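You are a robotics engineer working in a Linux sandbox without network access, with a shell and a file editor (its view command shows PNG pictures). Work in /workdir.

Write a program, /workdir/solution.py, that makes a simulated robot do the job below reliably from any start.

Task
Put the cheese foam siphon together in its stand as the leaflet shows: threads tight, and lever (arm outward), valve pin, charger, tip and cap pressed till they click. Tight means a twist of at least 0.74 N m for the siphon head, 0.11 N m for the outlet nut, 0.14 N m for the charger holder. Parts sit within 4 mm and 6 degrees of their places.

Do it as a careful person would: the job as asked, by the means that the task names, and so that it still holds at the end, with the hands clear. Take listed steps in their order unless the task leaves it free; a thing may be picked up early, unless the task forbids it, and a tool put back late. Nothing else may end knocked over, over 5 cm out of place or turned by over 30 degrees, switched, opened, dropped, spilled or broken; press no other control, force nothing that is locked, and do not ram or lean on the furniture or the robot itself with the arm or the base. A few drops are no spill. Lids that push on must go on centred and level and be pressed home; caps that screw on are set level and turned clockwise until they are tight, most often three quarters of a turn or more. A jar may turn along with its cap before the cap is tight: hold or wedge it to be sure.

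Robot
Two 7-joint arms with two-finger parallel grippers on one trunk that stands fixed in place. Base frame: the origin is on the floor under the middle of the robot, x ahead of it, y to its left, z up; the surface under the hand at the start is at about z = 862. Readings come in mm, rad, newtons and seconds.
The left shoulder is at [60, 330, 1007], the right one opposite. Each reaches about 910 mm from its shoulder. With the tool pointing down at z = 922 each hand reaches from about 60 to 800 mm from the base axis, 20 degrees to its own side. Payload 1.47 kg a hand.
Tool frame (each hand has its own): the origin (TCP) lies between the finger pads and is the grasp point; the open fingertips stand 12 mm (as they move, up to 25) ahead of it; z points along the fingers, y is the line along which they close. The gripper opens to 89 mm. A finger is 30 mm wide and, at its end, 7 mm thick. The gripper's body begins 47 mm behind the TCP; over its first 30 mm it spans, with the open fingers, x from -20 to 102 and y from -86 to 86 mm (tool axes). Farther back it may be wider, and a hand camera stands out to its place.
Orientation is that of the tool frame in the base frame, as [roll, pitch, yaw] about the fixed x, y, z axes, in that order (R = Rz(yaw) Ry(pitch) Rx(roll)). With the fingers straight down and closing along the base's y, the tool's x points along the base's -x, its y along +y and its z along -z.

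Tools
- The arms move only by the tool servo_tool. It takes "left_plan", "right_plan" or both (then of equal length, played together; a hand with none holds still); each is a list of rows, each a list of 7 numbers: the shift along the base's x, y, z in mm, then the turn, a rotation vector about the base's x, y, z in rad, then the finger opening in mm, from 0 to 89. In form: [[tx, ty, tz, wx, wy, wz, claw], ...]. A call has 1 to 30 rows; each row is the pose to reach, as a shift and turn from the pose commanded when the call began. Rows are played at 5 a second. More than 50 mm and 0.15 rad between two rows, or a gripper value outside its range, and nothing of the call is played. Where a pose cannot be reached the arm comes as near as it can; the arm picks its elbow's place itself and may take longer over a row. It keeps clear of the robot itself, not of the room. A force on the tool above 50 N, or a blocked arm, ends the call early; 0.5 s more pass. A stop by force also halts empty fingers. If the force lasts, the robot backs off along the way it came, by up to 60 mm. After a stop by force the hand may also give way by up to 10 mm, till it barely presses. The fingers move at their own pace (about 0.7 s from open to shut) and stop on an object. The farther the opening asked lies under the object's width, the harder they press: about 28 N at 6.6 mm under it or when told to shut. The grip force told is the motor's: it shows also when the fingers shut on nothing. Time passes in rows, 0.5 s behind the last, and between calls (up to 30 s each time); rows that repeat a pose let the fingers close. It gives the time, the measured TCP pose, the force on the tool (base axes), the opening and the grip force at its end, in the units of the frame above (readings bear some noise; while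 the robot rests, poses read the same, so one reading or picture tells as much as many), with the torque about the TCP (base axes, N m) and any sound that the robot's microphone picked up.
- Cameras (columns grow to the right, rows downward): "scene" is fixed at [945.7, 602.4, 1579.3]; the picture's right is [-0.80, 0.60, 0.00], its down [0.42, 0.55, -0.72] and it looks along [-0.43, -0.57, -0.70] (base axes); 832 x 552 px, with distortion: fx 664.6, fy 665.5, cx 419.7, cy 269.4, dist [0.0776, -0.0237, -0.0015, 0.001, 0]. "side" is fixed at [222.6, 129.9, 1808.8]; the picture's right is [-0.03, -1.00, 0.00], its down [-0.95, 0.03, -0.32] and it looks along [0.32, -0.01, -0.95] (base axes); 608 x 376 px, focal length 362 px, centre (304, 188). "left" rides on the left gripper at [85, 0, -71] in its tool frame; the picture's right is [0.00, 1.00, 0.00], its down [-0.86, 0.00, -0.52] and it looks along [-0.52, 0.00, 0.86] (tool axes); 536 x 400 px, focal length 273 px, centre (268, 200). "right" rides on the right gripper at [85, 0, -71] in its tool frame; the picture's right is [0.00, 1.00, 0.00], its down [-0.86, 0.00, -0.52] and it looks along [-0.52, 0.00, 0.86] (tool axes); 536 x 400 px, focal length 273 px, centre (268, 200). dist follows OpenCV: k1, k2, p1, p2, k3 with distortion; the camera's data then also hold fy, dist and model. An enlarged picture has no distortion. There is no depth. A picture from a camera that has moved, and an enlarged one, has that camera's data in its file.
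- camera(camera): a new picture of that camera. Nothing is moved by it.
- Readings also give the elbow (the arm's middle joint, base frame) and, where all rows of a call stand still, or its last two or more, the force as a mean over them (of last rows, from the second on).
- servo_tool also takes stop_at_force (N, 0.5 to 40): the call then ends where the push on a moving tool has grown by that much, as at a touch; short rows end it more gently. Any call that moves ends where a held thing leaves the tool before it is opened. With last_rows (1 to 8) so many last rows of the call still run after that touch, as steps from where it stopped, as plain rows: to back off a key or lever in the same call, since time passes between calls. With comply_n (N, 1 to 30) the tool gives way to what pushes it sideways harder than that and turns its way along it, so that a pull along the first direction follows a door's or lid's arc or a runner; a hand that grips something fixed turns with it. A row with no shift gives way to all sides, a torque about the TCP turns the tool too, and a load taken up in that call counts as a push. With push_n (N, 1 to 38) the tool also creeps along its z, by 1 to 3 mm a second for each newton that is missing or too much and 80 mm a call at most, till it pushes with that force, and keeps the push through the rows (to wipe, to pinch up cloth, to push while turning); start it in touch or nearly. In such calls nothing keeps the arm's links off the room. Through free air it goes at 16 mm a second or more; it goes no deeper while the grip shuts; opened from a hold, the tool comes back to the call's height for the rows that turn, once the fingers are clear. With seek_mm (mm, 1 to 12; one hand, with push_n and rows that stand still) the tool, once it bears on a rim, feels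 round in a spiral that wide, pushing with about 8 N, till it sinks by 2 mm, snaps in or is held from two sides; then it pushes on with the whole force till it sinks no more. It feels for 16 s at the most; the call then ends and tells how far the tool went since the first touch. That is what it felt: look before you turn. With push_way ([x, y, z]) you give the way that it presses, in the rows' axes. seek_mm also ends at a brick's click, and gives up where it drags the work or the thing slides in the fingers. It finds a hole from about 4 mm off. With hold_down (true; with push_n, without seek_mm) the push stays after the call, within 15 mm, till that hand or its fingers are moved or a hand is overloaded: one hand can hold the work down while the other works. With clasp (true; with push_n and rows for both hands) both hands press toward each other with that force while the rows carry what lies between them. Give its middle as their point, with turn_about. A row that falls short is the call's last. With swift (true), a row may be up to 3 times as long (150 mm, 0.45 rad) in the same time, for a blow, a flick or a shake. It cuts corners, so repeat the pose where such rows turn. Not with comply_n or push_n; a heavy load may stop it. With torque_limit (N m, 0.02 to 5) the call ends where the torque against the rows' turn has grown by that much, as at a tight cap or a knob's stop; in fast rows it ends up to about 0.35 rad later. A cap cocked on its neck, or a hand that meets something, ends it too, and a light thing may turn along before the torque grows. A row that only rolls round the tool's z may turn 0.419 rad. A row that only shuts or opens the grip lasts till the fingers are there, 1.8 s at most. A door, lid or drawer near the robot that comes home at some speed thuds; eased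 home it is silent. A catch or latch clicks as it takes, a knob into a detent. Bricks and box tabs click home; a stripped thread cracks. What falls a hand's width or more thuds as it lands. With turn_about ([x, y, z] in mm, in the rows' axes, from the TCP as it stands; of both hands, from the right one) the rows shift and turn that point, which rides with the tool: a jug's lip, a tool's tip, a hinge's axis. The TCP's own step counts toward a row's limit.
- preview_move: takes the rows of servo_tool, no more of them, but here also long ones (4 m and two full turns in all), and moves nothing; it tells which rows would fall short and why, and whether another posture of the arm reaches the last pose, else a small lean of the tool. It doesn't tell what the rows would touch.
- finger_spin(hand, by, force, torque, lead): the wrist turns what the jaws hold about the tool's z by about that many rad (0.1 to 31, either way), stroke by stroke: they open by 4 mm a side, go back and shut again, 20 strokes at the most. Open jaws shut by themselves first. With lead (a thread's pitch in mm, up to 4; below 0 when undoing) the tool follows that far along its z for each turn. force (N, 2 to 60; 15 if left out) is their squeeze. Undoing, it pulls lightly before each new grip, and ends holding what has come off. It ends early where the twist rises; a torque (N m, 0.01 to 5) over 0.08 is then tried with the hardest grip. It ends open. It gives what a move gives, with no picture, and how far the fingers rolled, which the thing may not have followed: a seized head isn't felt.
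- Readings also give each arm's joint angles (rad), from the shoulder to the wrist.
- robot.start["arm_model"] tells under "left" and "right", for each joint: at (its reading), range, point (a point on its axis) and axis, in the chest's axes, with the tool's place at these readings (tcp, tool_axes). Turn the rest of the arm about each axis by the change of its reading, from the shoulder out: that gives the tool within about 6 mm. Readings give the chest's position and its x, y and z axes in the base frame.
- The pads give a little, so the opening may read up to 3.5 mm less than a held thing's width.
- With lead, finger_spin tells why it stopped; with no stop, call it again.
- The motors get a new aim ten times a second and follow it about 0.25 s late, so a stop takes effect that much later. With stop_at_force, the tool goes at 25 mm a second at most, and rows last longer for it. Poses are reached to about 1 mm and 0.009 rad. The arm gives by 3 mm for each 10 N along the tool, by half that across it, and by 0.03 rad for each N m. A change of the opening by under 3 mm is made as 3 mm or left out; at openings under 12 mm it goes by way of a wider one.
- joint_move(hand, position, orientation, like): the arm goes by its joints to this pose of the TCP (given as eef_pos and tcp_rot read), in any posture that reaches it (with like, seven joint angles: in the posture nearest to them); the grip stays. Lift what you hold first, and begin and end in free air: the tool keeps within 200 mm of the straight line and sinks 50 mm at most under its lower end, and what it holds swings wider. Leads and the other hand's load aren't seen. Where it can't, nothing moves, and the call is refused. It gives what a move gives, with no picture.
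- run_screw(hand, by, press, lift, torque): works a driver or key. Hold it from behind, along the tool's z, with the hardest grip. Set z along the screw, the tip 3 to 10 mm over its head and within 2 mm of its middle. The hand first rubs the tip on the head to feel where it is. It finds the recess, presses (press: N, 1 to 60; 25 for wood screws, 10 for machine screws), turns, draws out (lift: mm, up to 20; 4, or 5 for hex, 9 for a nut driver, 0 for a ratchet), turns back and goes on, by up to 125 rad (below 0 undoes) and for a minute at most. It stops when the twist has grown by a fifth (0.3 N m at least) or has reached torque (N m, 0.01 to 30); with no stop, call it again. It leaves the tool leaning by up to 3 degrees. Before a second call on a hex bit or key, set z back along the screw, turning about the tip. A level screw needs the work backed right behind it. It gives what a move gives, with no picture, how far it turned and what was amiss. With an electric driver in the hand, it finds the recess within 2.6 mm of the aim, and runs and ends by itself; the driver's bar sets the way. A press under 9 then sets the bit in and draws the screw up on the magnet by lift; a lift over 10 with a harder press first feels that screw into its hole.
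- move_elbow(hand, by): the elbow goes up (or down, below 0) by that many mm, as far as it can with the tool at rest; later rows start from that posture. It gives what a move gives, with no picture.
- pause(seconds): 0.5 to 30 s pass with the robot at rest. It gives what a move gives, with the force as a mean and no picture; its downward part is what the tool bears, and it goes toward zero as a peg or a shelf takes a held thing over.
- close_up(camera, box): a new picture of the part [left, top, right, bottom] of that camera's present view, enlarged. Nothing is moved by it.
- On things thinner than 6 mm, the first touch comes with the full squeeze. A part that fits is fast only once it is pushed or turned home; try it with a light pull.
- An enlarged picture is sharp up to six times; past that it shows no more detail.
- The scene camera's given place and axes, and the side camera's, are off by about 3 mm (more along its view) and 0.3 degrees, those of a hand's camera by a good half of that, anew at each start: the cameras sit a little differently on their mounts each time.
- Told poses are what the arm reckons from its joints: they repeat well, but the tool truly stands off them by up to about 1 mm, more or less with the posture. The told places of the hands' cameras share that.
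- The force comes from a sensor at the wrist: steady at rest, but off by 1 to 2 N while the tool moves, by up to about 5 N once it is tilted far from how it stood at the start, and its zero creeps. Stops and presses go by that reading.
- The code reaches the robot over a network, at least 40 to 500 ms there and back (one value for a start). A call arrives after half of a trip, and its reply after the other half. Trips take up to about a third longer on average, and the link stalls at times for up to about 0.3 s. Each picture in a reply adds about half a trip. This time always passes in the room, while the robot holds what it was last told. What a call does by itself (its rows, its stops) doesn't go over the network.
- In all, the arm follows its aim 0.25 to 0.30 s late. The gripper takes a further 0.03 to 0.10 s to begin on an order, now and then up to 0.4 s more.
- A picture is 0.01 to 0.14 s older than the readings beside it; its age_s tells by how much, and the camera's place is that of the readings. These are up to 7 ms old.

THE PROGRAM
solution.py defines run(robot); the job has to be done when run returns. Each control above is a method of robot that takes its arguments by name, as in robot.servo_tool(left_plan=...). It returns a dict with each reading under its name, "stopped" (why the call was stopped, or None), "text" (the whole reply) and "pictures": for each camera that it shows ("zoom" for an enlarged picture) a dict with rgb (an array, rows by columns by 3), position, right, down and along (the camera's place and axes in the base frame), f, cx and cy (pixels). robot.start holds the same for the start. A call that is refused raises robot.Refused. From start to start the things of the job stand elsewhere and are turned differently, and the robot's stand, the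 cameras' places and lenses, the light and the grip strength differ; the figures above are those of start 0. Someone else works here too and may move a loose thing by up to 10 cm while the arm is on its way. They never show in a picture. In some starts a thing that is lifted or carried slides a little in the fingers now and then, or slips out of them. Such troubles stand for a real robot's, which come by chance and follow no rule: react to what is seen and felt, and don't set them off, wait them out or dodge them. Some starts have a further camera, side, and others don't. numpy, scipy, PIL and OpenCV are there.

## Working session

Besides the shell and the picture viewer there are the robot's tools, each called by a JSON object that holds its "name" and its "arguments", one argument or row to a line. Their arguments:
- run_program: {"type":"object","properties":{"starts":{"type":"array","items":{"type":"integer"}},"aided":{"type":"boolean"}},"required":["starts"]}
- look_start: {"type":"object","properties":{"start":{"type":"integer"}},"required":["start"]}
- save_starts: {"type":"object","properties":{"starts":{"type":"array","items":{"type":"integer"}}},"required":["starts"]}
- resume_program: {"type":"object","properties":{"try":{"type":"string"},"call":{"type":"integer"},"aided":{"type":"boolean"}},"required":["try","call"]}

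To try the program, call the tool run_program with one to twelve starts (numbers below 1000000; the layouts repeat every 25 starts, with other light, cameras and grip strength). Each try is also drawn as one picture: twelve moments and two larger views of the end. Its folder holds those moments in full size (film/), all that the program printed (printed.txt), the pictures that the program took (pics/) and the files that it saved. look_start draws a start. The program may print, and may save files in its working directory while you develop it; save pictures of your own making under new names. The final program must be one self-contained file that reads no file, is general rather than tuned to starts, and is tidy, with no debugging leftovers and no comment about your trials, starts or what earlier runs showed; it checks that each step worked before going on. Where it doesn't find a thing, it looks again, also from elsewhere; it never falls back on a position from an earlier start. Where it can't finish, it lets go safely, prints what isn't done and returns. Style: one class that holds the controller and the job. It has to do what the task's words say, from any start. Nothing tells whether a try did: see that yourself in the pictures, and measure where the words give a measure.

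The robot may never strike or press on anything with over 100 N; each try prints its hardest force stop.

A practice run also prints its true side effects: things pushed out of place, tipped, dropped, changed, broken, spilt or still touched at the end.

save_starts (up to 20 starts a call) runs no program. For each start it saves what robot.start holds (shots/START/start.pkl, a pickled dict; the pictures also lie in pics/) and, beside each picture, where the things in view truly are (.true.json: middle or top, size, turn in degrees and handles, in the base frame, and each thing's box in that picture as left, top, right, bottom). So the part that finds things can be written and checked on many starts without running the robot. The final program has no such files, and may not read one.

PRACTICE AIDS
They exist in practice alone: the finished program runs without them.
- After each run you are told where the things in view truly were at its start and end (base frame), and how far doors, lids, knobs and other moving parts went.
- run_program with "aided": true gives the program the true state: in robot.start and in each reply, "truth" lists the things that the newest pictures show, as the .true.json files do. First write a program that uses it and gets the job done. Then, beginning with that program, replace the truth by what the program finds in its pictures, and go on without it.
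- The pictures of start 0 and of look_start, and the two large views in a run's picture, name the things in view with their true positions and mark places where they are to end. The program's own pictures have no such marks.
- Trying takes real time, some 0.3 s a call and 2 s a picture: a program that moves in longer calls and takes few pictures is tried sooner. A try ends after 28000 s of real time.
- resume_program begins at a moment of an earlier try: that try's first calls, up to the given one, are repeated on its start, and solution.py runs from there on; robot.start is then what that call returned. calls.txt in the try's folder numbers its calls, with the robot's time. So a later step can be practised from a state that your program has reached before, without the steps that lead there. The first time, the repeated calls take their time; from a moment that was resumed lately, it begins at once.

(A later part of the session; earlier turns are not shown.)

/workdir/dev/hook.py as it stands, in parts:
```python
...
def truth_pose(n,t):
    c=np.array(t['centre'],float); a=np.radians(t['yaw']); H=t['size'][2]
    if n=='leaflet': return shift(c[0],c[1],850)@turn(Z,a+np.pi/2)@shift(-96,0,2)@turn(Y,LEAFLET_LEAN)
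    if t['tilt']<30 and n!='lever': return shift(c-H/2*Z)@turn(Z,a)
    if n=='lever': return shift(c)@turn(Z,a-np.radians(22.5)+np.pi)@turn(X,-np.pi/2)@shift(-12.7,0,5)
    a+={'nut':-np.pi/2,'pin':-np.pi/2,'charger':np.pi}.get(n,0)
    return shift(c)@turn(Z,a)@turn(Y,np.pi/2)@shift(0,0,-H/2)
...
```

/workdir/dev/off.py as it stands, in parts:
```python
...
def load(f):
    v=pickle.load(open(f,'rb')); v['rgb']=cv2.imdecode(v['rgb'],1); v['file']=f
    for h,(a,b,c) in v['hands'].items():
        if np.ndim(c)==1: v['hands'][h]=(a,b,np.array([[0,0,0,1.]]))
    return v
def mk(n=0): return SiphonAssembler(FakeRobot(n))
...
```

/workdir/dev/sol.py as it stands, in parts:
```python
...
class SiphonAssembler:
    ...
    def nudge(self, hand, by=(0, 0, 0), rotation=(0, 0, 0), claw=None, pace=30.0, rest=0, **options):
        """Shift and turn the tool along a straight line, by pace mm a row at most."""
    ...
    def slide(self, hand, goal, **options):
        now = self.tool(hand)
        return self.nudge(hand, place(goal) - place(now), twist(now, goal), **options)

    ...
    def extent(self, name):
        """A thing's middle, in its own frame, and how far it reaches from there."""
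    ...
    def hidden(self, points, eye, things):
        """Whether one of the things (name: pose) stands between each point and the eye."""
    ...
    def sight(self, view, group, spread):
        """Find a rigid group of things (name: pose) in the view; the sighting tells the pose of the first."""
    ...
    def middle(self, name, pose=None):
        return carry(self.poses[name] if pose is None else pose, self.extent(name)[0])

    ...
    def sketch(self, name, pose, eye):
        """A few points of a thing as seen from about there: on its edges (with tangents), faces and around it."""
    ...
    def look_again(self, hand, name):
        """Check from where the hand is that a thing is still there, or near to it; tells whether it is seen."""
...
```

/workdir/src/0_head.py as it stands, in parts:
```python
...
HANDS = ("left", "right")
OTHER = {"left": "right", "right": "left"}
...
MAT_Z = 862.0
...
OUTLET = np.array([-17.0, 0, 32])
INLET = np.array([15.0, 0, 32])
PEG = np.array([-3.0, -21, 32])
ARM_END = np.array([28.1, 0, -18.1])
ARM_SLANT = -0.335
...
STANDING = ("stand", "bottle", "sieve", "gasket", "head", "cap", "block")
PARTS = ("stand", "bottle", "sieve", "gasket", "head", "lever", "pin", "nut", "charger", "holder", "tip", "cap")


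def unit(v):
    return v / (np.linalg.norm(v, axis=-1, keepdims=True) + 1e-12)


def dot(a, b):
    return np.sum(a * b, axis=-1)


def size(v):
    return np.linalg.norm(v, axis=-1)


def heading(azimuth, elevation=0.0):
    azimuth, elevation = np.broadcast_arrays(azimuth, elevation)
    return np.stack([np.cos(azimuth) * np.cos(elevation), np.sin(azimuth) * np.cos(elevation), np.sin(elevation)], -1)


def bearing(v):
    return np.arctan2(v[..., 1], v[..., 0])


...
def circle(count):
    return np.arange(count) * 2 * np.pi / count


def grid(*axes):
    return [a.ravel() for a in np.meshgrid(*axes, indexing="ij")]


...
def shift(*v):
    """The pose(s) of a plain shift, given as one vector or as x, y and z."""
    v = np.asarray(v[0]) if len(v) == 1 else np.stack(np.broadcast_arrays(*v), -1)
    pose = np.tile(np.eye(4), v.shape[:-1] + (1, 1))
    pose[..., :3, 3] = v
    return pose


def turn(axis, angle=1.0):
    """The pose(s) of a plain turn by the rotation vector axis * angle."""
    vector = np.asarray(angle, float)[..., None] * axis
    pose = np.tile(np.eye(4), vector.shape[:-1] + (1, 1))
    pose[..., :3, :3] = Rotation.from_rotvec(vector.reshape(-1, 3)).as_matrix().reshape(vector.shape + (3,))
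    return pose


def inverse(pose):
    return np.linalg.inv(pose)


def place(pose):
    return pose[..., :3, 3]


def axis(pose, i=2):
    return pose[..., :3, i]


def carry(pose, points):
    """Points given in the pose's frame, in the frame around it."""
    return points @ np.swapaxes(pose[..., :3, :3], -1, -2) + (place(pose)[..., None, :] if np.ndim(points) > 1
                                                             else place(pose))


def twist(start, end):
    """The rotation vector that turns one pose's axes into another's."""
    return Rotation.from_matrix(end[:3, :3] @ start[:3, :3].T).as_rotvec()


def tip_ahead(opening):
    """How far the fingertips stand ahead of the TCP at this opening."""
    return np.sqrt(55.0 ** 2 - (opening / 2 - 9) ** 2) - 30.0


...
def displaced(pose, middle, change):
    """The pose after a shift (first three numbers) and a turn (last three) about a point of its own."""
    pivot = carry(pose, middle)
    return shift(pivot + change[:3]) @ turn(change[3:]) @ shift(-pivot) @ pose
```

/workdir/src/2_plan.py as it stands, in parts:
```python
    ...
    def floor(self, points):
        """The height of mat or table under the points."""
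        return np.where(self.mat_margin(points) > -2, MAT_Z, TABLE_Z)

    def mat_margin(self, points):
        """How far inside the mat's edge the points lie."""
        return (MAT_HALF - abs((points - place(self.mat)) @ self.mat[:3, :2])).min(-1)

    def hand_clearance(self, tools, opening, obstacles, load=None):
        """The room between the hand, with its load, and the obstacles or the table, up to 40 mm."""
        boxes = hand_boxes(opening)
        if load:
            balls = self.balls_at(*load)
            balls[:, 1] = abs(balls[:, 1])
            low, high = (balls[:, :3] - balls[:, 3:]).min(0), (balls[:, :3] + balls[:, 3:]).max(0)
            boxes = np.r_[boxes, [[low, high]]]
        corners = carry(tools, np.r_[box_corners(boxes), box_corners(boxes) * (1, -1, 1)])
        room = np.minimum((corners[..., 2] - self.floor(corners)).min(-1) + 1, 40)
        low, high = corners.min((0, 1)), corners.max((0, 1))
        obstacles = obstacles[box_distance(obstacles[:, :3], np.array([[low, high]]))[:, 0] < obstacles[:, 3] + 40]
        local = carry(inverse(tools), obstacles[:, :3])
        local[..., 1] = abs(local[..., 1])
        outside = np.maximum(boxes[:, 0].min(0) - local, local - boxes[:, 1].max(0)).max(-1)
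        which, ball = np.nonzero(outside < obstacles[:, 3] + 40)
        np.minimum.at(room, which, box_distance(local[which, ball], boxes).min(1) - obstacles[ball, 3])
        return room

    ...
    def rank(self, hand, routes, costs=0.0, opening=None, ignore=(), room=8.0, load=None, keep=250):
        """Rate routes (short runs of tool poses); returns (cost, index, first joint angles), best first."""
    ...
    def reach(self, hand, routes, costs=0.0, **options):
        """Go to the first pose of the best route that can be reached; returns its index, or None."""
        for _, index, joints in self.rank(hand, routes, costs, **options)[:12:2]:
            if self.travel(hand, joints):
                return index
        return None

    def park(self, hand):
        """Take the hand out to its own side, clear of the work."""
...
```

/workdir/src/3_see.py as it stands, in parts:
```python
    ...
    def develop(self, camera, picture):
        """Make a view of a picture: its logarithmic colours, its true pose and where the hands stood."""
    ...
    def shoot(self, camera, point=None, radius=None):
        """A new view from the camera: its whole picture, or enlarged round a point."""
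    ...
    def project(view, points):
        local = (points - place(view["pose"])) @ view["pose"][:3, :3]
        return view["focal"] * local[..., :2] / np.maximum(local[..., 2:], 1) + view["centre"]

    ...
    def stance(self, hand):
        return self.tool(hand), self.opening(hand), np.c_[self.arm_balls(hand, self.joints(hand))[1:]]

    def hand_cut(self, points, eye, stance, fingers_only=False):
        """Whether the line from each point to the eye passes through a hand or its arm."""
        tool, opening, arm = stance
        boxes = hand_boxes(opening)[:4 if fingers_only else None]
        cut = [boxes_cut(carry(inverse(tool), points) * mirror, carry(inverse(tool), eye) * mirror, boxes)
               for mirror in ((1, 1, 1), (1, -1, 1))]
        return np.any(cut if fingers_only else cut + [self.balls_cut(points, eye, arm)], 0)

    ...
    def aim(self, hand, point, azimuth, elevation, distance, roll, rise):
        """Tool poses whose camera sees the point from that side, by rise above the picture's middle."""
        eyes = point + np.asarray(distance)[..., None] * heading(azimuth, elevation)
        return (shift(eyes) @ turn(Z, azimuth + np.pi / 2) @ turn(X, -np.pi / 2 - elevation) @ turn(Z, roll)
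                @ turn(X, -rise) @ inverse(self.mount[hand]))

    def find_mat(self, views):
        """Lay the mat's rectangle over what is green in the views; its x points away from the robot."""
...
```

View /workdir/start0/pics/000_scene.png

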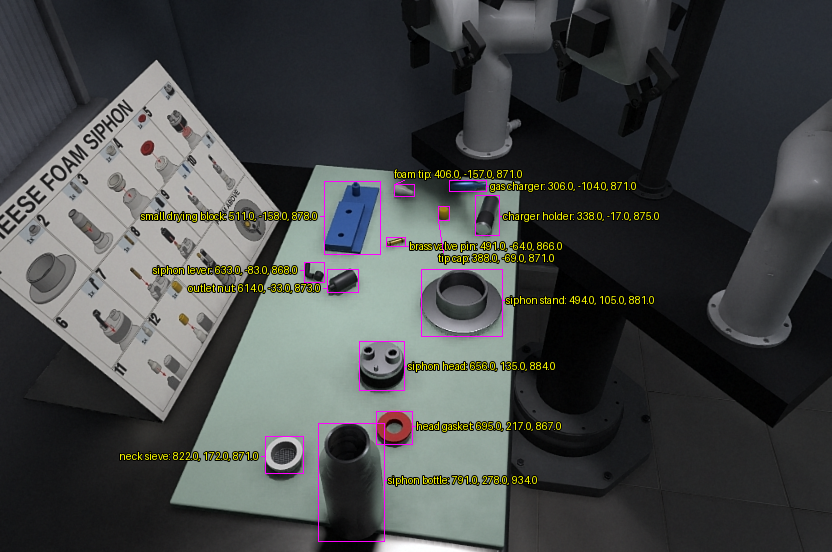

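```bash
cd /workdir; ls tmp | head -40; ls runs/005_start4 | head -30; cat runs/005_start4/printed.txt | cut -c1-260 | tail -70
```

```text
a.jpg
a.png
a.txt
b.jpg
fits.pkl
m.jpg
m0.png
m1.png
m2.png
n.jpg
ref_bottle.jpg
ref_cap.jpg
ref_charger.jpg
ref_gasket.jpg
ref_head.jpg
ref_holder.jpg
ref_lever.jpg
ref_nut.jpg
ref_pin.jpg
ref_sieve.jpg
ref_stand.jpg
ref_tip.jpg
calls.txt
film
film.png
pics
printed.txt
solution.py
v001_bottle.pkl
v002_bottle.pkl
v003_sieve.pkl
v004_sieve.pkl
v005_gasket.pkl
v006_gasket.pkl
v007_head.pkl
v008_head.pkl
v009_head.pkl
v010_head.pkl
v011_head.pkl
v012_head.pkl
## stand servo_tool right {} real 1.7 
     clock: 11.9 | eef_pos: [390.4, -50.0, 895.2] | tcp_rot: [-3.135, 0.002, 0.901] | contact_force: [-0.8, 1.1, 0.3] | mean force: [0.2, -0.08, 0.26] | ft_torque: [-0.11, -0.17, 0.2] | gripper_width: 73.6 | grasp_force: 27.9
## w pause right {'seconds': 0.5} real 1.6 
     clock: 14.4 | eef_pos: [390.1, -50.5, 945.7] | tcp_rot: [-3.135, 0.002, 0.899] | contact_force: [0.1, 0.1, -9.5] | mean force: [0.15, -0.02, -9.51] | ft_torque: [-0.01, 0.02, 0.0] | gripper_width: 73.6 | grasp_force: 27.5
## put servo_tool right {'stop_at_force': 8} real 1.8 
     clock: 18.1 | eef_pos: [426.0, 10.4, 895.4] | tcp_rot: [-3.136, -0.002, 0.899] | contact_force: [1.4, 0.8, -3.6] | ft_torque: [0.17, 0.17, 0.01] | gripper_width: 73.6 | grasp_force: 27.9
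## open servo_tool right {} real 2.7 
     clock: 21.0 | eef_pos: [425.1, 9.9, 894.1] | tcp_rot: [3.138, 0.0, 0.899] | contact_force: [0.0, -0.3, -0.1] | mean force: [0.17, -0.16, -0.81] | ft_torque: [0.04, 0.0, 0.0] | gripper_width: 88.7 | grasp_force: 0.1
{'name': 'siphon stand', 'centre': [425.0, 10.0, 881.0], 'size': [120.0, 120.0, 38.0], 'yaw': -90.0, 'tilt': 0, 'foot_top_z': [862.0, 900.0]}
IK fail right [ 388.94158084 -189.05617317 1003.98082971] [0.17968699]
## bottle servo_tool left {} real 1.4 
     clock: 34.4 | eef_pos: [276.6, 99.9, 1013.6] | tcp_rot: [-3.136, 0.002, -0.807] | contact_force: [0.4, 0.2, 0.2] | mean force: [0.26, 0.21, 0.22] | ft_torque: [0.0, 0.05, 0.0] | gripper_width: 43.5 | grasp_force: 28.0
## weight servo_tool left {} real 1.1 
     clock: 36.8 | eef_pos: [276.5, 99.7, 1069.3] | tcp_rot: [3.138, 0.0, -0.798] | contact_force: [0.0, 0.0, -2.9] | mean force: [0.08, 0.0, -2.96] | ft_torque: [0.01, 0.01, 0.0] | gripper_width: 43.5 | grasp_force: 27.6
{'name': 'siphon bottle', 'centre': [424.0, 9.0, 981.0], 'size': [62.0, 62.0, 145.0], 'yaw': 89.0, 'tilt': 0, 'foot_top_z': [908.0, 1053.0]}
## put servo_tool left {'stop_at_force': 5} real 3.2 
     clock: 42.7 | eef_pos: [425.3, 9.5, 1021.1] | tcp_rot: [3.14, -0.002, -0.796] | contact_force: [0.0, 0.3, -2.2] | ft_torque: [0.02, 0.03, 0.01] | gripper_width: 43.5 | grasp_force: 27.8 | stopped in row 2 (left hand): the force on the tool changed by as m
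{'name': 'siphon bottle', 'centre': [425.0, 9.0, 943.0], 'size': [62.0, 62.0, 145.0], 'yaw': 90.0, 'tilt': 0, 'foot_top_z': [870.0, 1015.0]}
## open servo_tool left {} real 1.2 
     clock: 44.0 | eef_pos: [424.5, 10.0, 1021.6] | tcp_rot: [3.14, -0.002, -0.796] | contact_force: [0.1, 0.0, 0.0] | mean force: [0.05, 0.0, -0.33] | ft_torque: [0.01, 0.03, 0.0] | gripper_width: 70.4 | grasp_force: 0.0
{'name': 'siphon bottle', 'centre': [425.0, 9.0, 942.0], 'size': [62.0, 62.0, 145.0], 'yaw': 90.0, 'tilt': 0, 'foot_top_z': [870.0, 1015.0]}
## sieve servo_tool left {} real 1.3 
     clock: 51.4 | eef_pos: [425.2, 179.5, 898.6] | tcp_rot: [-3.141, 0.002, -0.802] | contact_force: [0.0, -0.1, 0.1] | mean force: [0.02, -0.09, 0.09] | ft_torque: [0.01, 0.02, 0.01] | gripper_width: 42.8 | grasp_force: 28.0
## weight servo_tool left {} real 1.3 
     clock: 54.5 | eef_pos: [425.0, 180.1, 1088.0] | tcp_rot: [-3.141, -0.005, -0.792] | contact_force: [0.0, 0.0, 0.0] | mean force: [0.08, -0.1, -0.04] | ft_torque: [0.0, 0.01, -0.01] | gripper_width: 42.8 | grasp_force: 27.9
{'name': 'neck sieve', 'centre': [423.0, 10.0, 1050.0], 'size': [43.0, 43.0, 18.0], 'yaw': 135.0, 'tilt': 0, 'foot_top_z': [1041.0, 1059.0]}
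## put servo_tool left {'stop_at_force': 5} real 3.5 
     clock: 60.4 | eef_pos: [425.5, 9.3, 1038.2] | tcp_rot: [3.138, 0.0, -0.799] | contact_force: [0.0, -0.3, 0.5] | ft_torque: [-0.01, 0.0, 0.01] | gripper_width: 42.8 | grasp_force: 27.8 | stopped in row 2 (left hand): the force on the tool changed by as muc
{'name': 'neck sieve', 'centre': [424.0, 9.0, 1011.0], 'size': [43.0, 43.0, 18.0], 'yaw': 136.0, 'tilt': 0, 'foot_top_z': [1001.0, 1020.0]}
## open servo_tool left {} real 1.2 
     clock: 61.7 | eef_pos: [425.4, 9.3, 1038.2] | tcp_rot: [3.138, 0.0, -0.799] | contact_force: [0.0, 0.0, -0.1] | mean force: [0.0, -0.04, 0.04] | ft_torque: [0.01, 0.01, 0.0] | gripper_width: 59.7 | grasp_force: 0.0
{'name': 'neck sieve', 'centre': [424.0, 9.0, 1010.0], 'size': [43.0, 43.0, 18.0], 'yaw': 136.0, 'tilt': 0, 'foot_top_z': [1001.0, 1019.0]}
## gasket servo_tool left {} real 7.7 
     clock: 70.3 | eef_pos: [366.8, 109.6, 887.5] | tcp_rot: [-3.141, 0.002, -0.798] | contact_force: [0.0, 4.6, 2.6] | mean force: [0.2, 4.41, 3.41] | ft_torque: [-0.61, -0.16, 0.29] | gripper_width: 21.2 | grasp_force: 27.0
## weight servo_tool left {} real 1.4 
     clock: 73.7 | eef_pos: [365.7, 108.0, 1088.8] | tcp_rot: [-3.133, 0.012, -0.806] | contact_force: [0.0, 0.0, -0.2] | mean force: [-0.01, 0.03, -0.2] | ft_torque: [0.0, -0.01, -0.01] | gripper_width: 21.2 | grasp_force: 26.8
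{'name': 'head gasket', 'centre': [425.0, 9.0, 1059.0], 'size': [43.0, 43.0, 10.0], 'yaw': 170.0, 'tilt': 0, 'foot_top_z': [1054.0, 1064.0]}
## put servo_tool left {'stop_at_force': 5} real 5.6 
     clock: 79.9 | eef_pos: [426.0, 10.0, 1043.9] | tcp_rot: [-3.141, 0.002, -0.796] | contact_force: [0.1, -0.1, 0.4] | ft_torque: [0.02, -0.01, 0.0] | gripper_width: 21.2 | grasp_force: 27.1 | stopped in row 2 (left hand): the force on the tool changed by as
{'name': 'head gasket', 'centre': [426.0, 9.0, 1024.0], 'size': [43.0, 43.0, 10.0], 'yaw': 171.0, 'tilt': 0, 'foot_top_z': [1018.0, 1029.0]}
## open servo_tool left {} real 3.2 
     clock: 81.4 | eef_pos: [425.9, 9.9, 1043.9] | tcp_rot: [-3.14, 0.002, -0.796] | contact_force: [0.0, 0.0, 0.1] | mean force: [-0.03, -0.04, 0.11] | ft_torque: [0.0, 0.0, 0.0] | gripper_width: 60.0 | grasp_force: 0.1
{'name': 'head gasket', 'centre': [425.0, 11.0, 1018.0], 'size': [43.0, 43.0, 10.0], 'yaw': 170.0, 'tilt': 0, 'foot_top_z': [1013.0, 1023.0]}
## head servo_tool left {} real 2.3 
     clock: 90.9 | eef_pos: [255.5, 7.2, 889.4] | tcp_rot: [3.14, -0.002, -0.794] | contact_force: [-0.2, -0.2, 0.6] | mean force: [0.02, 0.21, 0.26] | ft_torque: [0.03, 0.07, 0.0] | gripper_width: 57.6 | grasp_force: 28.0
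## weight servo_tool left {} real 1.3 
     clock: 93.8 | eef_pos: [257.2, 7.2, 1082.4] | tcp_rot: [3.142, -0.002, -0.803] | contact_force: [0.1, 0.0, -2.0] | mean force: [-0.01, 0.06, -2.0] | ft_torque: [0.0, 0.01, 0.0] | gripper_width: 57.6 | grasp_force: 27.7
{'name': 'siphon head', 'centre': [425.0, 8.0, 1067.0], 'size': [58.0, 58.0, 44.0], 'yaw': 109.0, 'tilt': 0, 'foot_top_z': [1045.0, 1089.0]}
## put servo_tool left {'stop_at_force': 5} real 3.2 
     clock: 99.1 | eef_pos: [425.3, 9.3, 1049.7] | tcp_rot: [-3.141, 0.004, -0.8] | contact_force: [-0.1, 0.0, -2.0] | ft_torque: [0.0, 0.0, -0.01] | gripper_width: 57.6 | grasp_force: 28.1 | stopped in row 2 (left hand): the force on the tool changed by as mu
{'name': 'siphon head', 'centre': [426.0, 7.0, 1044.0], 'size': [58.0, 58.0, 44.0], 'yaw': 109.0, 'tilt': 2, 'foot_top_z': [1021.0, 1068.0]}
## seek servo_tool left {'push_n': 10, 'seek_mm': 3} real 47.7 
     clock: 117.2 | eef_pos: [423.2, 11.4, 1037.3] | tcp_rot: [-3.137, 0.002, -0.791] | contact_force: [2.6, -0.2, 5.5] | mean force: [-0.23, 0.79, 5.75] | ft_torque: [-0.05, -0.16, 0.01] | gripper_width: 57.6 | grasp_force: 28.2 | the left tool went since the
{'name': 'siphon head', 'centre': [424.0, 10.0, 1033.0], 'size': [58.0, 58.0, 44.0], 'yaw': 110.0, 'tilt': 0, 'foot_top_z': [1010.0, 1055.0]}
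## spin finger_spin left {'by': 5, 'force': 25, 'torque': 0.9, 'lead': 3} real 34.3 
     clock: 136.5 | eef_pos: [425.9, 9.3, 1036.7] | tcp_rot: [3.136, 0.012, -2.644] | contact_force: [-0.1, 0.0, 0.0] | mean force: [0.09, 0.03, -0.01] | ft_torque: [0.0, 0.0, 0.0] | gripper_width: 72.4 | grasp_force: 0.0 | fingers rolled: 4.992 | strokes: 3
{'name': 'siphon head', 'centre': [424.0, 9.0, 1031.0], 'size': [58.0, 58.0, 44.0], 'yaw': -177.0, 'tilt': 0, 'foot_top_z': [1009.0, 1053.0]}
{'name': 'siphon bottle', 'centre': [424.0, 9.0, 942.0], 'size': [62.0, 62.0, 145.0], 'yaw': -33.0, 'tilt': 0, 'foot_top_z': [870.0, 1015.0]}
{'name': 'siphon stand', 'centre': [425.0, 10.0, 881.0], 'size': [120.0, 120.0, 38.0], 'yaw': -90.0, 'tilt': 0, 'foot_top_z': [862.0, 900.0]}
## spin finger_spin left {'by': 5, 'force': 25, 'torque': 0.9, 'lead': 3} real 38.7 
     clock: 164.1 | eef_pos: [424.8, 8.4, 1036.9] | tcp_rot: [-3.119, 0.007, -1.351] | contact_force: [-0.1, 0.0, 0.0] | mean force: [-0.04, 0.07, 0.04] | ft_torque: [0.0, 0.0, 0.0] | gripper_width: 72.4 | grasp_force: 0.0 | fingers rolled: 4.992 | strokes: 3
{'name': 'siphon head', 'centre': [425.0, 9.0, 1030.0], 'size': [58.0, 58.0, 44.0], 'yaw': -103.0, 'tilt': 0, 'foot_top_z': [1008.0, 1052.0]}
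{'name': 'siphon bottle', 'centre': [425.0, 9.0, 942.0], 'size': [62.0, 62.0, 145.0], 'yaw': 157.0, 'tilt': 0, 'foot_top_z': [870.0, 1015.0]}
{'name': 'siphon stand', 'centre': [425.0, 10.0, 881.0], 'size': [120.0, 120.0, 38.0], 'yaw': -90.0, 'tilt': 0, 'foot_top_z': [862.0, 900.0]}



                                                                                                                                                                                                                                                                    
```

```bash
cd /workdir && cat > tmp/q.py <<'E'
import sys; sys.path.insert(0,'dev')
from off import *
import json
s=mk(0)
print(s.limits['left'].T, s.limits['right'].T)
for n in range(20):
    T={}
    for f in glob.glob('shots/%d/pics/*.true.json'%n):
        d=json.load(open(f))
        for t in (d if isinstance(d,list) else d.get('things',[])): T[t['name'].split()[-1]]=t
    s=mk(n); c=np.array(T['stand']['centre'])
    print(n,len(T),c[:2],[int(size((c-s.shoulder[h])[:2])) for h in HANDS],'lever',T['lever']['centre'],T['lever']['tilt'],[k for k in T if k not in PARTS])
E
python3 tmp/q.py; head -30 runs/005_start4/calls.txt
```

```text
[[-3.05 -2.02 -3.05 -0.05 -3.05 -1.66 -3.05]
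 [ 3.05  2.06  3.05  3.16  3.05  3.11  3.05]] [[-3.05 -2.02 -3.05 -0.05 -3.05 -1.66 -3.05]
 [ 3.05  2.06  3.05  3.16  3.05  3.11  3.05]]
0 13 [494. 105.] [488, 614] lever [633.0, -83.0, 868.0] 93 ['block']
1 14 [523. -28.] [585, 552] lever [253.0, -174.0, 868.0] 93 ['block', 'leaflet']
2 13 [563. -36.] [622, 582] lever [405.0, -116.0, 868.0] 93 ['block']
3 14 [503.  63.] [517, 592] lever [247.0, -206.0, 868.0] 93 ['block', 'leaflet']
4 14 [390. -50.] [503, 432] lever [520.0, 52.0, 868.0] 93 ['block', 'leaflet']
5 13 [513.   6.] [557, 563] lever [508.0, -236.0, 868.0] 93 ['block']
6 13 [445.   1.] [506, 507] lever [624.0, -107.0, 868.0] 93 ['block']
7 14 [344. -46.] [471, 401] lever [436.0, -55.0, 868.0] 93 ['block', 'leaflet']
8 12 [697. -13.] [723, 711] lever [655.0, 108.0, 868.0] 93 []
9 13 [603. -80.] [680, 597] lever [449.0, -268.0, 868.0] 93 ['block']
10 13 [517.  92.] [515, 622] lever [627.0, 72.0, 868.0] 93 ['block']
11 13 [625. -47.] [679, 631] lever [713.0, -103.0, 868.0] 93 ['block']
12 13 [466. -16.] [533, 513] lever [672.0, -196.0, 868.0] 93 ['block']
13 13 [460.  19.] [506, 530] lever [357.0, -101.0, 868.0] 93 ['block']
14 13 [575.   4.] [609, 613] lever [455.0, -190.0, 870.0] 111 ['block']
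15 13 [694. 209.] [645, 832] lever [282.0, -63.0, 874.0] 145 ['block']
16 12 [615. 202.] [569, 768] lever [587.0, -91.0, 868.0] 93 []
17 13 [671.  95.] [654, 744] lever [816.0, 58.0, 868.0] 93 ['block']
18 13 [537. -18.] [590, 569] lever [748.0, 6.0, 856.0] 93 ['block']
19 13 [513. -29.] [577, 543] lever [370.0, -230.0, 870.0] 86 ['block']
1 3.4 s joint_move
2 7.5 s joint_move
3 9.1 s joint_move
4 10.4 s servo_tool
5 11.9 s servo_tool
6 13.2 s servo_tool
7 14.4 s pause
8 16.6 s servo_tool
9 18.1 s servo_tool
10 21.0 s servo_tool
11 22.3 s servo_tool
12 24.6 s joint_move
13 28.5 s joint_move
14 30.5 s joint_move
15 31.8 s servo_tool
16 32.9 s servo_tool
17 34.4 s servo_tool
18 35.7 s servo_tool
19 36.8 s servo_tool
20 38.7 s servo_tool
21 39.8 s servo_tool
22 39.9 s close_up
23 42.7 s servo_tool
24 44.0 s servo_tool
25 45.3 s servo_tool
26 45.4 s close_up
27 46.9 s joint_move
28 48.8 s servo_tool
29 49.9 s servo_tool
30 51.4 s servo_tool
```

```bash
cd /workdir && ls src && python3 - <<'E'
import re
p='src/0_head.py'; s=open(p).read()
if 'HANDLES' not in s:
    s=s.replace('''PARTS = ("stand", "bottle", "sieve", "gasket", "head", "lever", "pin", "nut", "charger", "holder", "tip", "cap")
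''','''PARTS = ("stand", "bottle", "sieve", "gasket", "head", "lever", "pin", "nut", "charger", "holder", "tip", "cap")

# Where a part is taken: (height of the spot on its axis, width there, how far the fingertips reach past the spot,
# how far the spot may lie off the pads' middle, the height that has to stay bare to set the part in).
HANDLES = {
    "stand": [(26, 73.4, 11, 4, 10)], "bottle": [(138, 43.7, 7, 7, 45), (85, 61.7, 12, 6, 45)],
    "sieve": [(16, 43, 5, 9, 0)], "gasket": [(8, 43, 5, 9, -8)], "head": [(16, 58, 11, 4, -2)],
    "lever": [(5, 8, 4, 10, -99)], "pin": [(22, 7.7, 4, 8, 13.3)], "nut": [(26, 23.2, 8, 7, 13.5)],
    "charger": [(46, 17.8, 8, 7, 22)], "holder": [(56, 27.4, 9, 7, 40)], "tip": [(10.5, 19, 7, 7, 1.2)],
    "cap": [(10, 18, 6, 7, -4)],
}
# Where a part goes: (the part that bears it, its place and turn on that, how deep the two engage).
SEATS = {
    "bottle": ("stand", 8 * Z, 0, 30), "sieve": ("bottle", 131 * Z, 0, 14), "gasket": ("sieve", 12 * Z, 0, 6),
    "head": ("bottle", 138 * Z, 0, 15), "lever": ("head", PEG, -np.pi / 2, 7), "pin": ("head", OUTLET, 0, 12),
    "nut": ("head", OUTLET, 0, 30), "charger": ("head", INLET, 0, 12), "holder": ("head", INLET, 0, 65),
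    "tip": ("nut", 36 * Z, 0, 8), "cap": ("tip", 23 * Z, 0, 10),
}
TIGHT = {"head": 0.74, "nut": 0.11, "holder": 0.14}
''')
    open(p,'w').write(s)
p='src/2_plan.py'; s=open(p).read()
s=s.replace('''        room = np.minimum((corners[..., 2] - self.floor(corners)).min(-1) + 1, 40)
''','''        fingertips = np.arange(corners.shape[1]) % (8 * len(boxes)) < 16
        room = np.minimum((corners[..., 2] - self.floor(corners) + 9 * fingertips).min(-1) - 1, 40)
''')
open(p,'w').write(s)
E
cat > src/6_take.py <<'E'
    # ------------------------------------------------------------------ taking and setting down

    def grips(self, name, pose):
        """The ways to take a thing that has this pose: tool poses, widths, costs, and kinds (-1: can't set it in)."""
        found = []
        for handle, (height, width, deepest, aside, bare) in enumerate(HANDLES[name]):
            shaft = pose @ shift(ARM_END) @ turn(Y, ARM_SLANT) if name == "lever" else pose
            level = 0 if name == "lever" or abs(shaft[2, 2]) > 0.95 else bearing(shaft[2])
            pitch, side, share, spin = grid(np.arange(-7, 8), (-1, 0, 1), (1, 0.6), circle(24))
            lean = pitch * np.pi / 12
            frames = (shaft @ shift(height * Z) @ turn(Z, level + spin) @ turn(Y, lean) @ turn(X, np.pi)
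                      @ shift(side * aside, 0, 0))
            corners = carry(frames, np.array([(x, y * (width / 2 + 9), 0) for x in (-16, 16) for y in (-1, 1)]))
            room = (corners[..., 2] - self.floor(corners) - 0.7).min(-1) / np.maximum(-frames[:, 2, 2], 0.01)
            depth = np.minimum(room, deepest) * share
            lowest = height - depth * np.cos(lean) - side * aside * np.sin(lean) - 16 * abs(np.sin(lean))
            cost = 2 * (1 - depth / deepest) + 0.15 * abs(side) + 0.3 * handle
            if name in STANDING and not handle:
                cost += 1.5 * abs(lean)
            usable = depth > 0.35 * deepest
            if name == "lever":
                usable &= (side * pitch > 0) & (abs(pitch) > 4) & (abs(np.sin(2 * spin)) < 0.1)
                cost += 0.5 * abs(abs(pitch) - 6)
            if name == "bottle":
                usable &= abs(pitch) > 3 if handle else lowest > 124
            kind = np.where(lowest >= bare, 45 * handle + 3 * (pitch + 7) + side + 1, -1)
            found.append((frames @ shift(0, 0, depth - tip_ahead(width)), width + 0 * cost,
                          np.where(usable, cost, np.inf), kind))
        return [np.concatenate(column) for column in zip(*found)]

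    def seat(self, name):
        parent, spot, angle, _ = SEATS[name]
        return self.poses[parent] @ shift(spot) @ turn(Z, angle)

    def ways_in(self, name, within):
        """Routes that bring a part, held so, down onto its seat, and the options to rate them with."""
        seat = self.seat(name)
        spins = turn(Z, bearing(axis(seat, 0)) + circle(24))
        routes = shift(0, 0, (SEATS[name][3] + 40, 0)) @ (shift(place(seat)) @ spins @ inverse(within))[:, None]
        beneath = [other for other in self.built if size(place(self.poses[other] - seat)[:2]) < 5]
        return routes, {"opening": HANDLES[name][-1][1] + 8, "room": 0.5,
                        "ignore": (name, SEATS[name][0], *beneath, *HANDS)}

    def plan_pick(self, name, hand, to_set_in=True):
        """The cost and the index of the best grip on a loose part, counting the way into its seat."""
        pose = self.poses[name]
        tools, widths, costs, kinds = self.grips(name, pose)
        chosen = np.flatnonzero(np.isfinite(costs) & ((kinds >= 0) | (not to_set_in)))
        routes = tools[chosen, None] @ shift(0, 0, (-55, -20, 0))
        best, later = (np.inf, None, None), {}
        for gap, room, extra in ((16, 1.5, 0), (7, 0.5, 1.5), (7, -3, 5)):
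            if extra > best[0]:
                break
            opening = min(widths.max() + gap, 89)
            for cost, i, _ in self.rank(hand, routes, costs[chosen] + extra, opening, (name, *HANDS), room, keep=600):
                index = chosen[i]
                if cost > best[0]:
                    break
                if to_set_in and kinds[index] not in later:
                    ways, options = self.ways_in(name, inverse(tools[index]) @ pose)
                    later[kinds[index]] = min(self.rank(hand, ways, **options), default=[np.inf])[0]
                best = min(best, (cost + later.get(kinds[index], 0), index, gap), key=lambda plan: plan[0])
        return best

    def pick(self, hand, name, index, gap):
        """Take a loose part by the planned grip; tells whether the hand has it."""
        tools, widths, _, _ = self.grips(name, self.poses[name])
        goal, width = tools[index], widths[index]
        self.park(OTHER[hand])
        self.nudge(hand, claw=width + gap)
        if self.reach(hand, (goal @ shift(0, 0, (-55, 0)))[None], ignore=(name,), room=-4) is None:
            return False
        for back in (55, 25):
            if not self.look_again(hand, name):
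                del self.poses[name]
                return False
            tools, _, costs, _ = self.grips(name, self.poses[name])
            if size(place(tools[index] - goal)) > 12 or size(twist(goal, tools[index])) > 0.35 or costs[index] > 99:
                return False
            goal = tools[index]
            self.slide(hand, goal @ shift(0, 0, -min(back - 5, 25)))
        self.slide(hand, goal @ shift(0, 0, -3), pace=5, stop_at_force=6)
        self.slide(hand, goal, pace=1.5, stop_at_force=5)
        if size(place(self.tool(hand) - goal)) < 3:
            self.nudge(hand, claw=width - 4 if name == "gasket" else 0)
        if abs(self.opening(hand) - width + 2) < 3.5:
            self.held[hand] = name, inverse(self.tool(hand)) @ self.poses.pop(name)
            self.nudge(hand, 60 * unit(2 * Z - axis(goal)), pace=15)
            return self.holds(hand)
        self.nudge(hand, claw=width + gap)
        self.nudge(hand, -55 * axis(goal))
        return False

    def holds(self, hand):
        """Whether the hand still has its part; a lost part is forgotten."""
        if self.held[hand] and self.opening(hand) < 3:
            self.held[hand] = None
        return bool(self.held[hand])

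    def let_go(self, hand, back=45):
        """Open the fingers a little and draw the hand back."""
        tool = self.tool(hand)
        if self.held[hand]:
            name, within = self.held[hand]
            self.poses[name], self.held[hand] = tool @ within, None
        self.nudge(hand, claw=self.opening(hand) + 11)
        self.nudge(hand, -back * axis(tool), pace=15)

E
cat > src/7_set.py <<'E'
    # ------------------------------------------------------------------ setting parts in

    def adjust(self, sightings, priors):
        """The poses that suit all sightings at once, from priors (name: pose, spread); each view may be a bit off."""
        views = list({id(sighting["view"]) for sighting in sightings})
        count = 6 * len(priors) + 3 * len(views)
        normal, pull = np.eye(count), np.zeros(count)
        for sighting in sightings:
            name, view, seen = sighting["name"], sighting["view"], sighting["pose"]
            pose, spread = priors[name]
            points, pivot = carry(seen, sighting["points"]), self.middle(name, seen)
            levers = self.levers(view, points, sighting["normals"], pivot)
            misses = (sighting["targets"] - dot(self.project(view, points), sighting["normals"])
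                      + levers @ np.r_[pivot - self.middle(name, pose), twist(pose, seen)])
            rows = np.zeros((len(points), count))
            rows[:, 6 * list(priors).index(name) + np.arange(6)] = levers @ spread
            rows[:, 6 * len(priors) + 3 * views.index(id(view)) + np.arange(3)] = 0.8 * levers[:, :3]
            normal += rows.T * sighting["weights"] @ rows
            pull += rows.T * sighting["weights"] @ misses
        moves = np.linalg.solve(normal, pull)
        return {name: displaced(pose, self.extent(name)[0], spread @ moves[6 * i:6 * i + 6])
                for i, (name, (pose, spread)) in enumerate(priors.items())}

    def move_built(self, name, pose):
        """Note that this built part has the pose, and that the others have gone along."""
        change = pose @ inverse(self.poses[name])
        for other in self.built:
            self.poses[other] = change @ self.poses[other]

    def measure(self, name, pose, spread, views):
        """Fit the siphon and a part at about this pose to the views; returns the part's pose and how well both show."""
        parent = SEATS[name][0]
        priors = {parent: (self.poses[parent], np.diag([2, 2, 1, 0.004, 0.004, 0.06 * (parent == "head")])),
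                  name: (pose, spread)}
        scores = []
        for share in (1.0, 0.35):
            built = {other: self.poses[other] for other in (parent, *self.built[-5:]) if other != name}
            self.shown_at(name, pose)
            pairs = [[self.sight(view, group, np.diag([0.6] * 3 + [0] * 3) + share * priors[first][1])
                      for first, group in ((parent, built), (name, {name: pose}))] for view in views]
            scores = [min(sighting["score"] for sighting in pair) for pair in pairs]
            poses = self.adjust([sighting for pair in pairs for sighting in pair if sighting["score"] > 0.25], priors)
            self.move_built(parent, poses[parent])
            pose = poses[name]
        self.shown_at(name, pose)
        return pose, sorted(scores)[-min(len(views), 2)]

    def shown_at(self, name, pose):
        """Note the pose of a part, in a hand or not."""
        for hand, load in self.held.items():
            if load and load[0] == name:
                self.held[hand] = name, inverse(self.tool(hand)) @ pose
                return
        self.poses[name] = pose

    def observe(self, hand, name, point, radius, earlier):
        """A view of a part and its seat by this hand's camera, from another side than the earlier views; or None."""
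        scene = self.scene()
        azimuth, elevation = grid(circle(18), (0.3, 0.55, 0.8))
        sides = 2.5 * sum(np.cos(azimuth - bearing(place(view["pose"]) - point)) ** 4 for view in earlier) + 0 * azimuth
        for i, eye in enumerate(point + 190 * heading(azimuth, elevation)):
            for thing in (name, SEATS[name][0]):
                points = carry(scene[thing], self.sketch(thing, scene[thing], eye)[0])
                points = points[np.argsort(size(points - point))[:30]]
                others = {other: scene[other] for other in (name, *self.built) if other != thing}
                sides[i] += 3 * np.mean(self.hand_cut(points, eye, self.stance(OTHER[hand]))
                                        | self.hidden(points, eye, others))
            sides[i] += 0.7 * (self.mat_margin(point + (point - eye) * (point[2] - MAT_Z) / (eye[2] - point[2])) < 20)
        side, distance, roll, rise = grid(np.arange(len(sides)), (175, 235), circle(8), (0.05, 0.3))
        tools = self.aim(hand, point, azimuth[side], elevation[side], distance, roll, rise)
        if self.opening(hand) < 80:
            self.nudge(hand, claw=89)
        if self.reach(hand, tools, sides[side] + distance / 100, room=14) is None:
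            return None
        return self.shoot(hand, point, radius)

    def gather(self, hand, name, point, radius, views, count):
        """Add so many views by this hand's camera to the views."""
        for _ in range(count):
            view = self.observe(hand, name, point, radius, views)
            views = views + [view] * (view is not None)
        return views

    def offset(self, name, pose):
        """The shift and the turn that would bring a part from this pose onto its seat."""
        seat = self.seat(name)
        rotation = twist(pose, seat) if name == "lever" else np.cross(axis(pose), Z)
        return place(seat) - place(pose), rotation

    def steer(self, hand, height, **options):
        """Bring the held part to this height over its seat."""
        name, within = self.held[hand]
        pose = self.tool(hand) @ within
        by, rotation = self.offset(name, pose)
        goal = displaced(pose, np.zeros(3), np.r_[by + height * Z, rotation]) @ inverse(within)
        return self.slide(hand, goal, **options)

    def height(self, hand):
        """How far the held part is above its seat."""
        name, within = self.held[hand]
        return -self.offset(name, self.tool(hand) @ within)[0][2]

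    def line_up(self, hand):
        """Bring the held part just over its seat, and see to it that it is in line; tells whether it is."""
        name, within = self.held[hand]
        depth = SEATS[name][3]
        routes, options = self.ways_in(name, within)
        if self.reach(hand, routes[:1] if name == "lever" else routes, **options) is None or not self.holds(hand):
            return False
        self.steer(hand, depth + 12, pace=10)
        point, radius = place(self.seat(name)) + (depth + 10) * Z, max(HANDLES[name][-1][1] / 2 + 18, 34)
        views = self.gather(OTHER[hand], name, point, radius, [self.shoot(hand, point, radius)], 2)
        axes = np.kron(np.eye(2), self.tool(hand)[:3, :3])
        spread = axes @ np.diag([2.5, 1, 2.5, 0.03, 0.1, 0.03]) @ axes.T
        _, score = self.measure(name, self.scene()[name], spread, views)
        self.steer(hand, depth + 3, pace=5)
        return score > 0.25

E
cat > dev/t_plan.py <<'E'
import sys; sys.path.insert(0,'/workdir/dev')
from off import *
import json
def truth(n):
    T={}
    for f in glob.glob('/workdir/shots/%d/pics/*.true.json'%n):
        d=json.load(open(f))
        for t in (d if isinstance(d,list) else d.get('things',[])): T[t['name'].split()[-1]]=t
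    return T
def setup(n):
    s=mk(n); T=truth(n)
    s.find_mat([s.develop(c,p) for c,p in s.robot.start['pictures'].items() if c!='side'])
    s.poses={k:truth_pose(k,t) for k,t in T.items()}
    s.built=['stand']
    return s
if __name__=='__main__':
  for n in map(int,sys.argv[1:]):
    s=setup(n); out=[]; t=time.time()
    for name in PARTS[1:]:
        r=[]
        for h in HANDS:
            c,i,g=s.plan_pick(name,h)
            k=s.grips(name,s.poses[name])[3][i] if i is not None else 0
            r.append((c,h[0],(k%45//3-7)*15,g))
        c,h,p,g=min(r); out.append('%s %s%.1f/%d%s'%(name[:3],h,c,p,'' if g==16 else '!'))
        s.poses[name]=s.seat(name); s.built.append(name)
    print(n,' '.join(out),'%.0fs'%(time.time()-t),flush=True)
E
dev/mk e4 && (python3 dev/t_plan.py 0 1 2 3 4 5 6 7 8 9 > tmp/a.txt 2>&1 & python3 dev/t_plan.py 10 11 12 13 14 15 16 17 18 19 > tmp/b.txt 2>&1; wait; cat tmp/a.txt tmp/b.txt)
```

```text
0_head.py
1_init.py
2_plan.py
3_see.py
4_fit.py
5_find.py
9_run.py
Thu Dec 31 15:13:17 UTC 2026
0 bot l0.8/-60 sie l1.4/-30 gas l0.4/0 hea l0.4/0 lev r1.4/-90 pin r1.2/90 nut r0.8/90 cha l1.4/-90 hol l0.7/90 tip r1.0/-90 cap l0.6/0 10s
1 bot r0.3/0 sie l0.9/-15 gas l0.5/0 hea l1.4/30 lev l1.1/90 pin r1.6/90 nut l2.0/-105 cha r1.2/90 hol l0.7/-75 tip l0.8/-90 cap r1.3/-15 10s
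2 bot r0.9/-60 sie l0.8/15 gas r0.5/0 hea l1.0/15 lev l1.2/90 pin linf/-105! nut r2.8/-105 cha r7.3/-75! hol r1.1/90 tip l1.3/90 cap r1.5/-15 11s
3 bot r0.6/15 sie l0.3/0 gas l0.4/0 hea l0.9/15 lev l1.7/90 pin r1.7/90 nut l0.8/90 cha l1.1/90 hol r0.7/90 tip r0.8/-90 cap l1.2/-15 12s
4 bot l0.2/0 sie l0.3/0 gas l0.3/0 hea r0.3/0 lev l1.0/-90 pin linf/-105! nut l0.9/90 cha r1.0/-90 hol l1.3/105 tip r1.0/90 cap r0.7/0 11s
5 bot r0.7/15 sie l0.3/0 gas l1.7/-15 hea l1.4/30 lev r8.5/90! pin l1.9/90 nut l1.0/-90 cha r0.9/-90 hol r0.7/-90 tip l1.1/90 cap l1.5/15 9s
6 bot l0.7/-60 sie r0.5/0 gas l0.4/0 hea l0.7/15 lev r1.3/90 pin l1.9/90 nut r1.0/90 cha r0.9/-90 hol r0.7/-90 tip l1.2/90 cap r1.1/0 9s
7 bot l0.6/15 sie l0.7/15 gas l1.6/30 hea l0.2/0 lev r4.0/-75! pin r1.4/-90 nut r1.0/-90 cha l0.9/90 hol r1.2/-105 tip r2.3/105 cap l0.8/0 7s
8 bot l0.7/-60 sie r1.3/30 gas r1.8/30 hea l1.6/-30 lev linf/-105! pin r1.4/90 nut r0.9/105 cha l1.5/90 hol r0.9/90 tip r1.1/90 cap r2.8/-45 11s
9 bot r0.7/15 sie r0.7/15 gas l2.6/-30 hea l1.5/30 lev r1.2/90 pin l1.3/90 nut r0.8/90 cha l1.8/105 hol l0.9/-105 tip linf/-105! cap r1.5/-15 11s
10 bot l0.3/0 sie l0.4/0 gas l0.5/0 hea l0.5/0 lev l2.0/90 pin r7.4/-90! nut r0.9/90 cha l1.2/-90 hol l0.6/90 tip l1.7/-90 cap l1.2/15 9s
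11 bot r0.6/15 sie r0.7/15 gas l1.8/30 hea r0.8/15 lev r7.8/-90! pin r1.4/90 nut r1.0/-90 cha l1.0/90 hol l0.5/-90 tip r1.2/90 cap r2.7/-30 12s
12 bot l0.8/-60 sie r0.3/0 gas l1.0/15 hea l0.8/15 lev r1.3/-90 pin r1.4/-90 nut r1.9/90 cha r1.3/90 hol l0.8/90 tip r2.1/-90 cap r0.8/0 8s
13 bot l0.2/0 sie l0.2/0 gas l0.3/0 hea l0.2/0 lev r1.1/-90 pin r1.6/-90 nut l0.8/105 cha l0.6/-90 hol r0.8/-90 tip r0.9/-90 cap r1.0/0 8s
14 bot r0.8/-60 sie r0.7/15 gas l1.0/15 hea l1.5/30 lev linf/-105! pin l1.8/-90 nut r0.7/-90 cha r0.7/90 hol r0.9/-90 tip r1.5/-90 cap l2.2/30 11s
15 bot l0.9/-60 sie l0.9/15 gas l1.2/15 hea l1.0/15 lev r1.8/90 pin r1.4/90 nut l1.0/90 cha l2.1/90 hol l1.0/-90 tip r1.1/-90 cap l2.6/-30 13s
16 bot l0.8/-60 sie l1.2/30 gas l0.6/0 hea l0.4/0 lev r0.9/90 pin r1.3/90 nut r0.8/90 cha r4.3/90 hol r0.9/90 tip r2.1/-90 cap l1.6/-15 10s
17 bot l0.9/-60 sie l0.9/-15 gas l1.3/-15 hea l1.1/-15 lev linf/-105! pin l1.6/-90 nut l1.0/-90 cha r1.0/-90 hol r0.6/90 tip l1.8/105 cap r3.4/-45 12s
18 bot l0.6/15 sie l0.7/0 gas r0.4/0 hea l0.8/0 lev linf/-105! pin r4.1/90! nut r1.0/-90 cha r0.9/-90 hol l1.6/105 tip r1.8/90 cap r1.7/-15 13s
19 bot r0.6/0 sie l0.3/0 gas l0.4/0 hea l0.9/15 lev l2.9/-90 pin r1.6/-90 nut l0.9/-90 cha r1.1/90 hol l0.6/90 tip l1.5/-105 cap r1.3/-15 12s
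```

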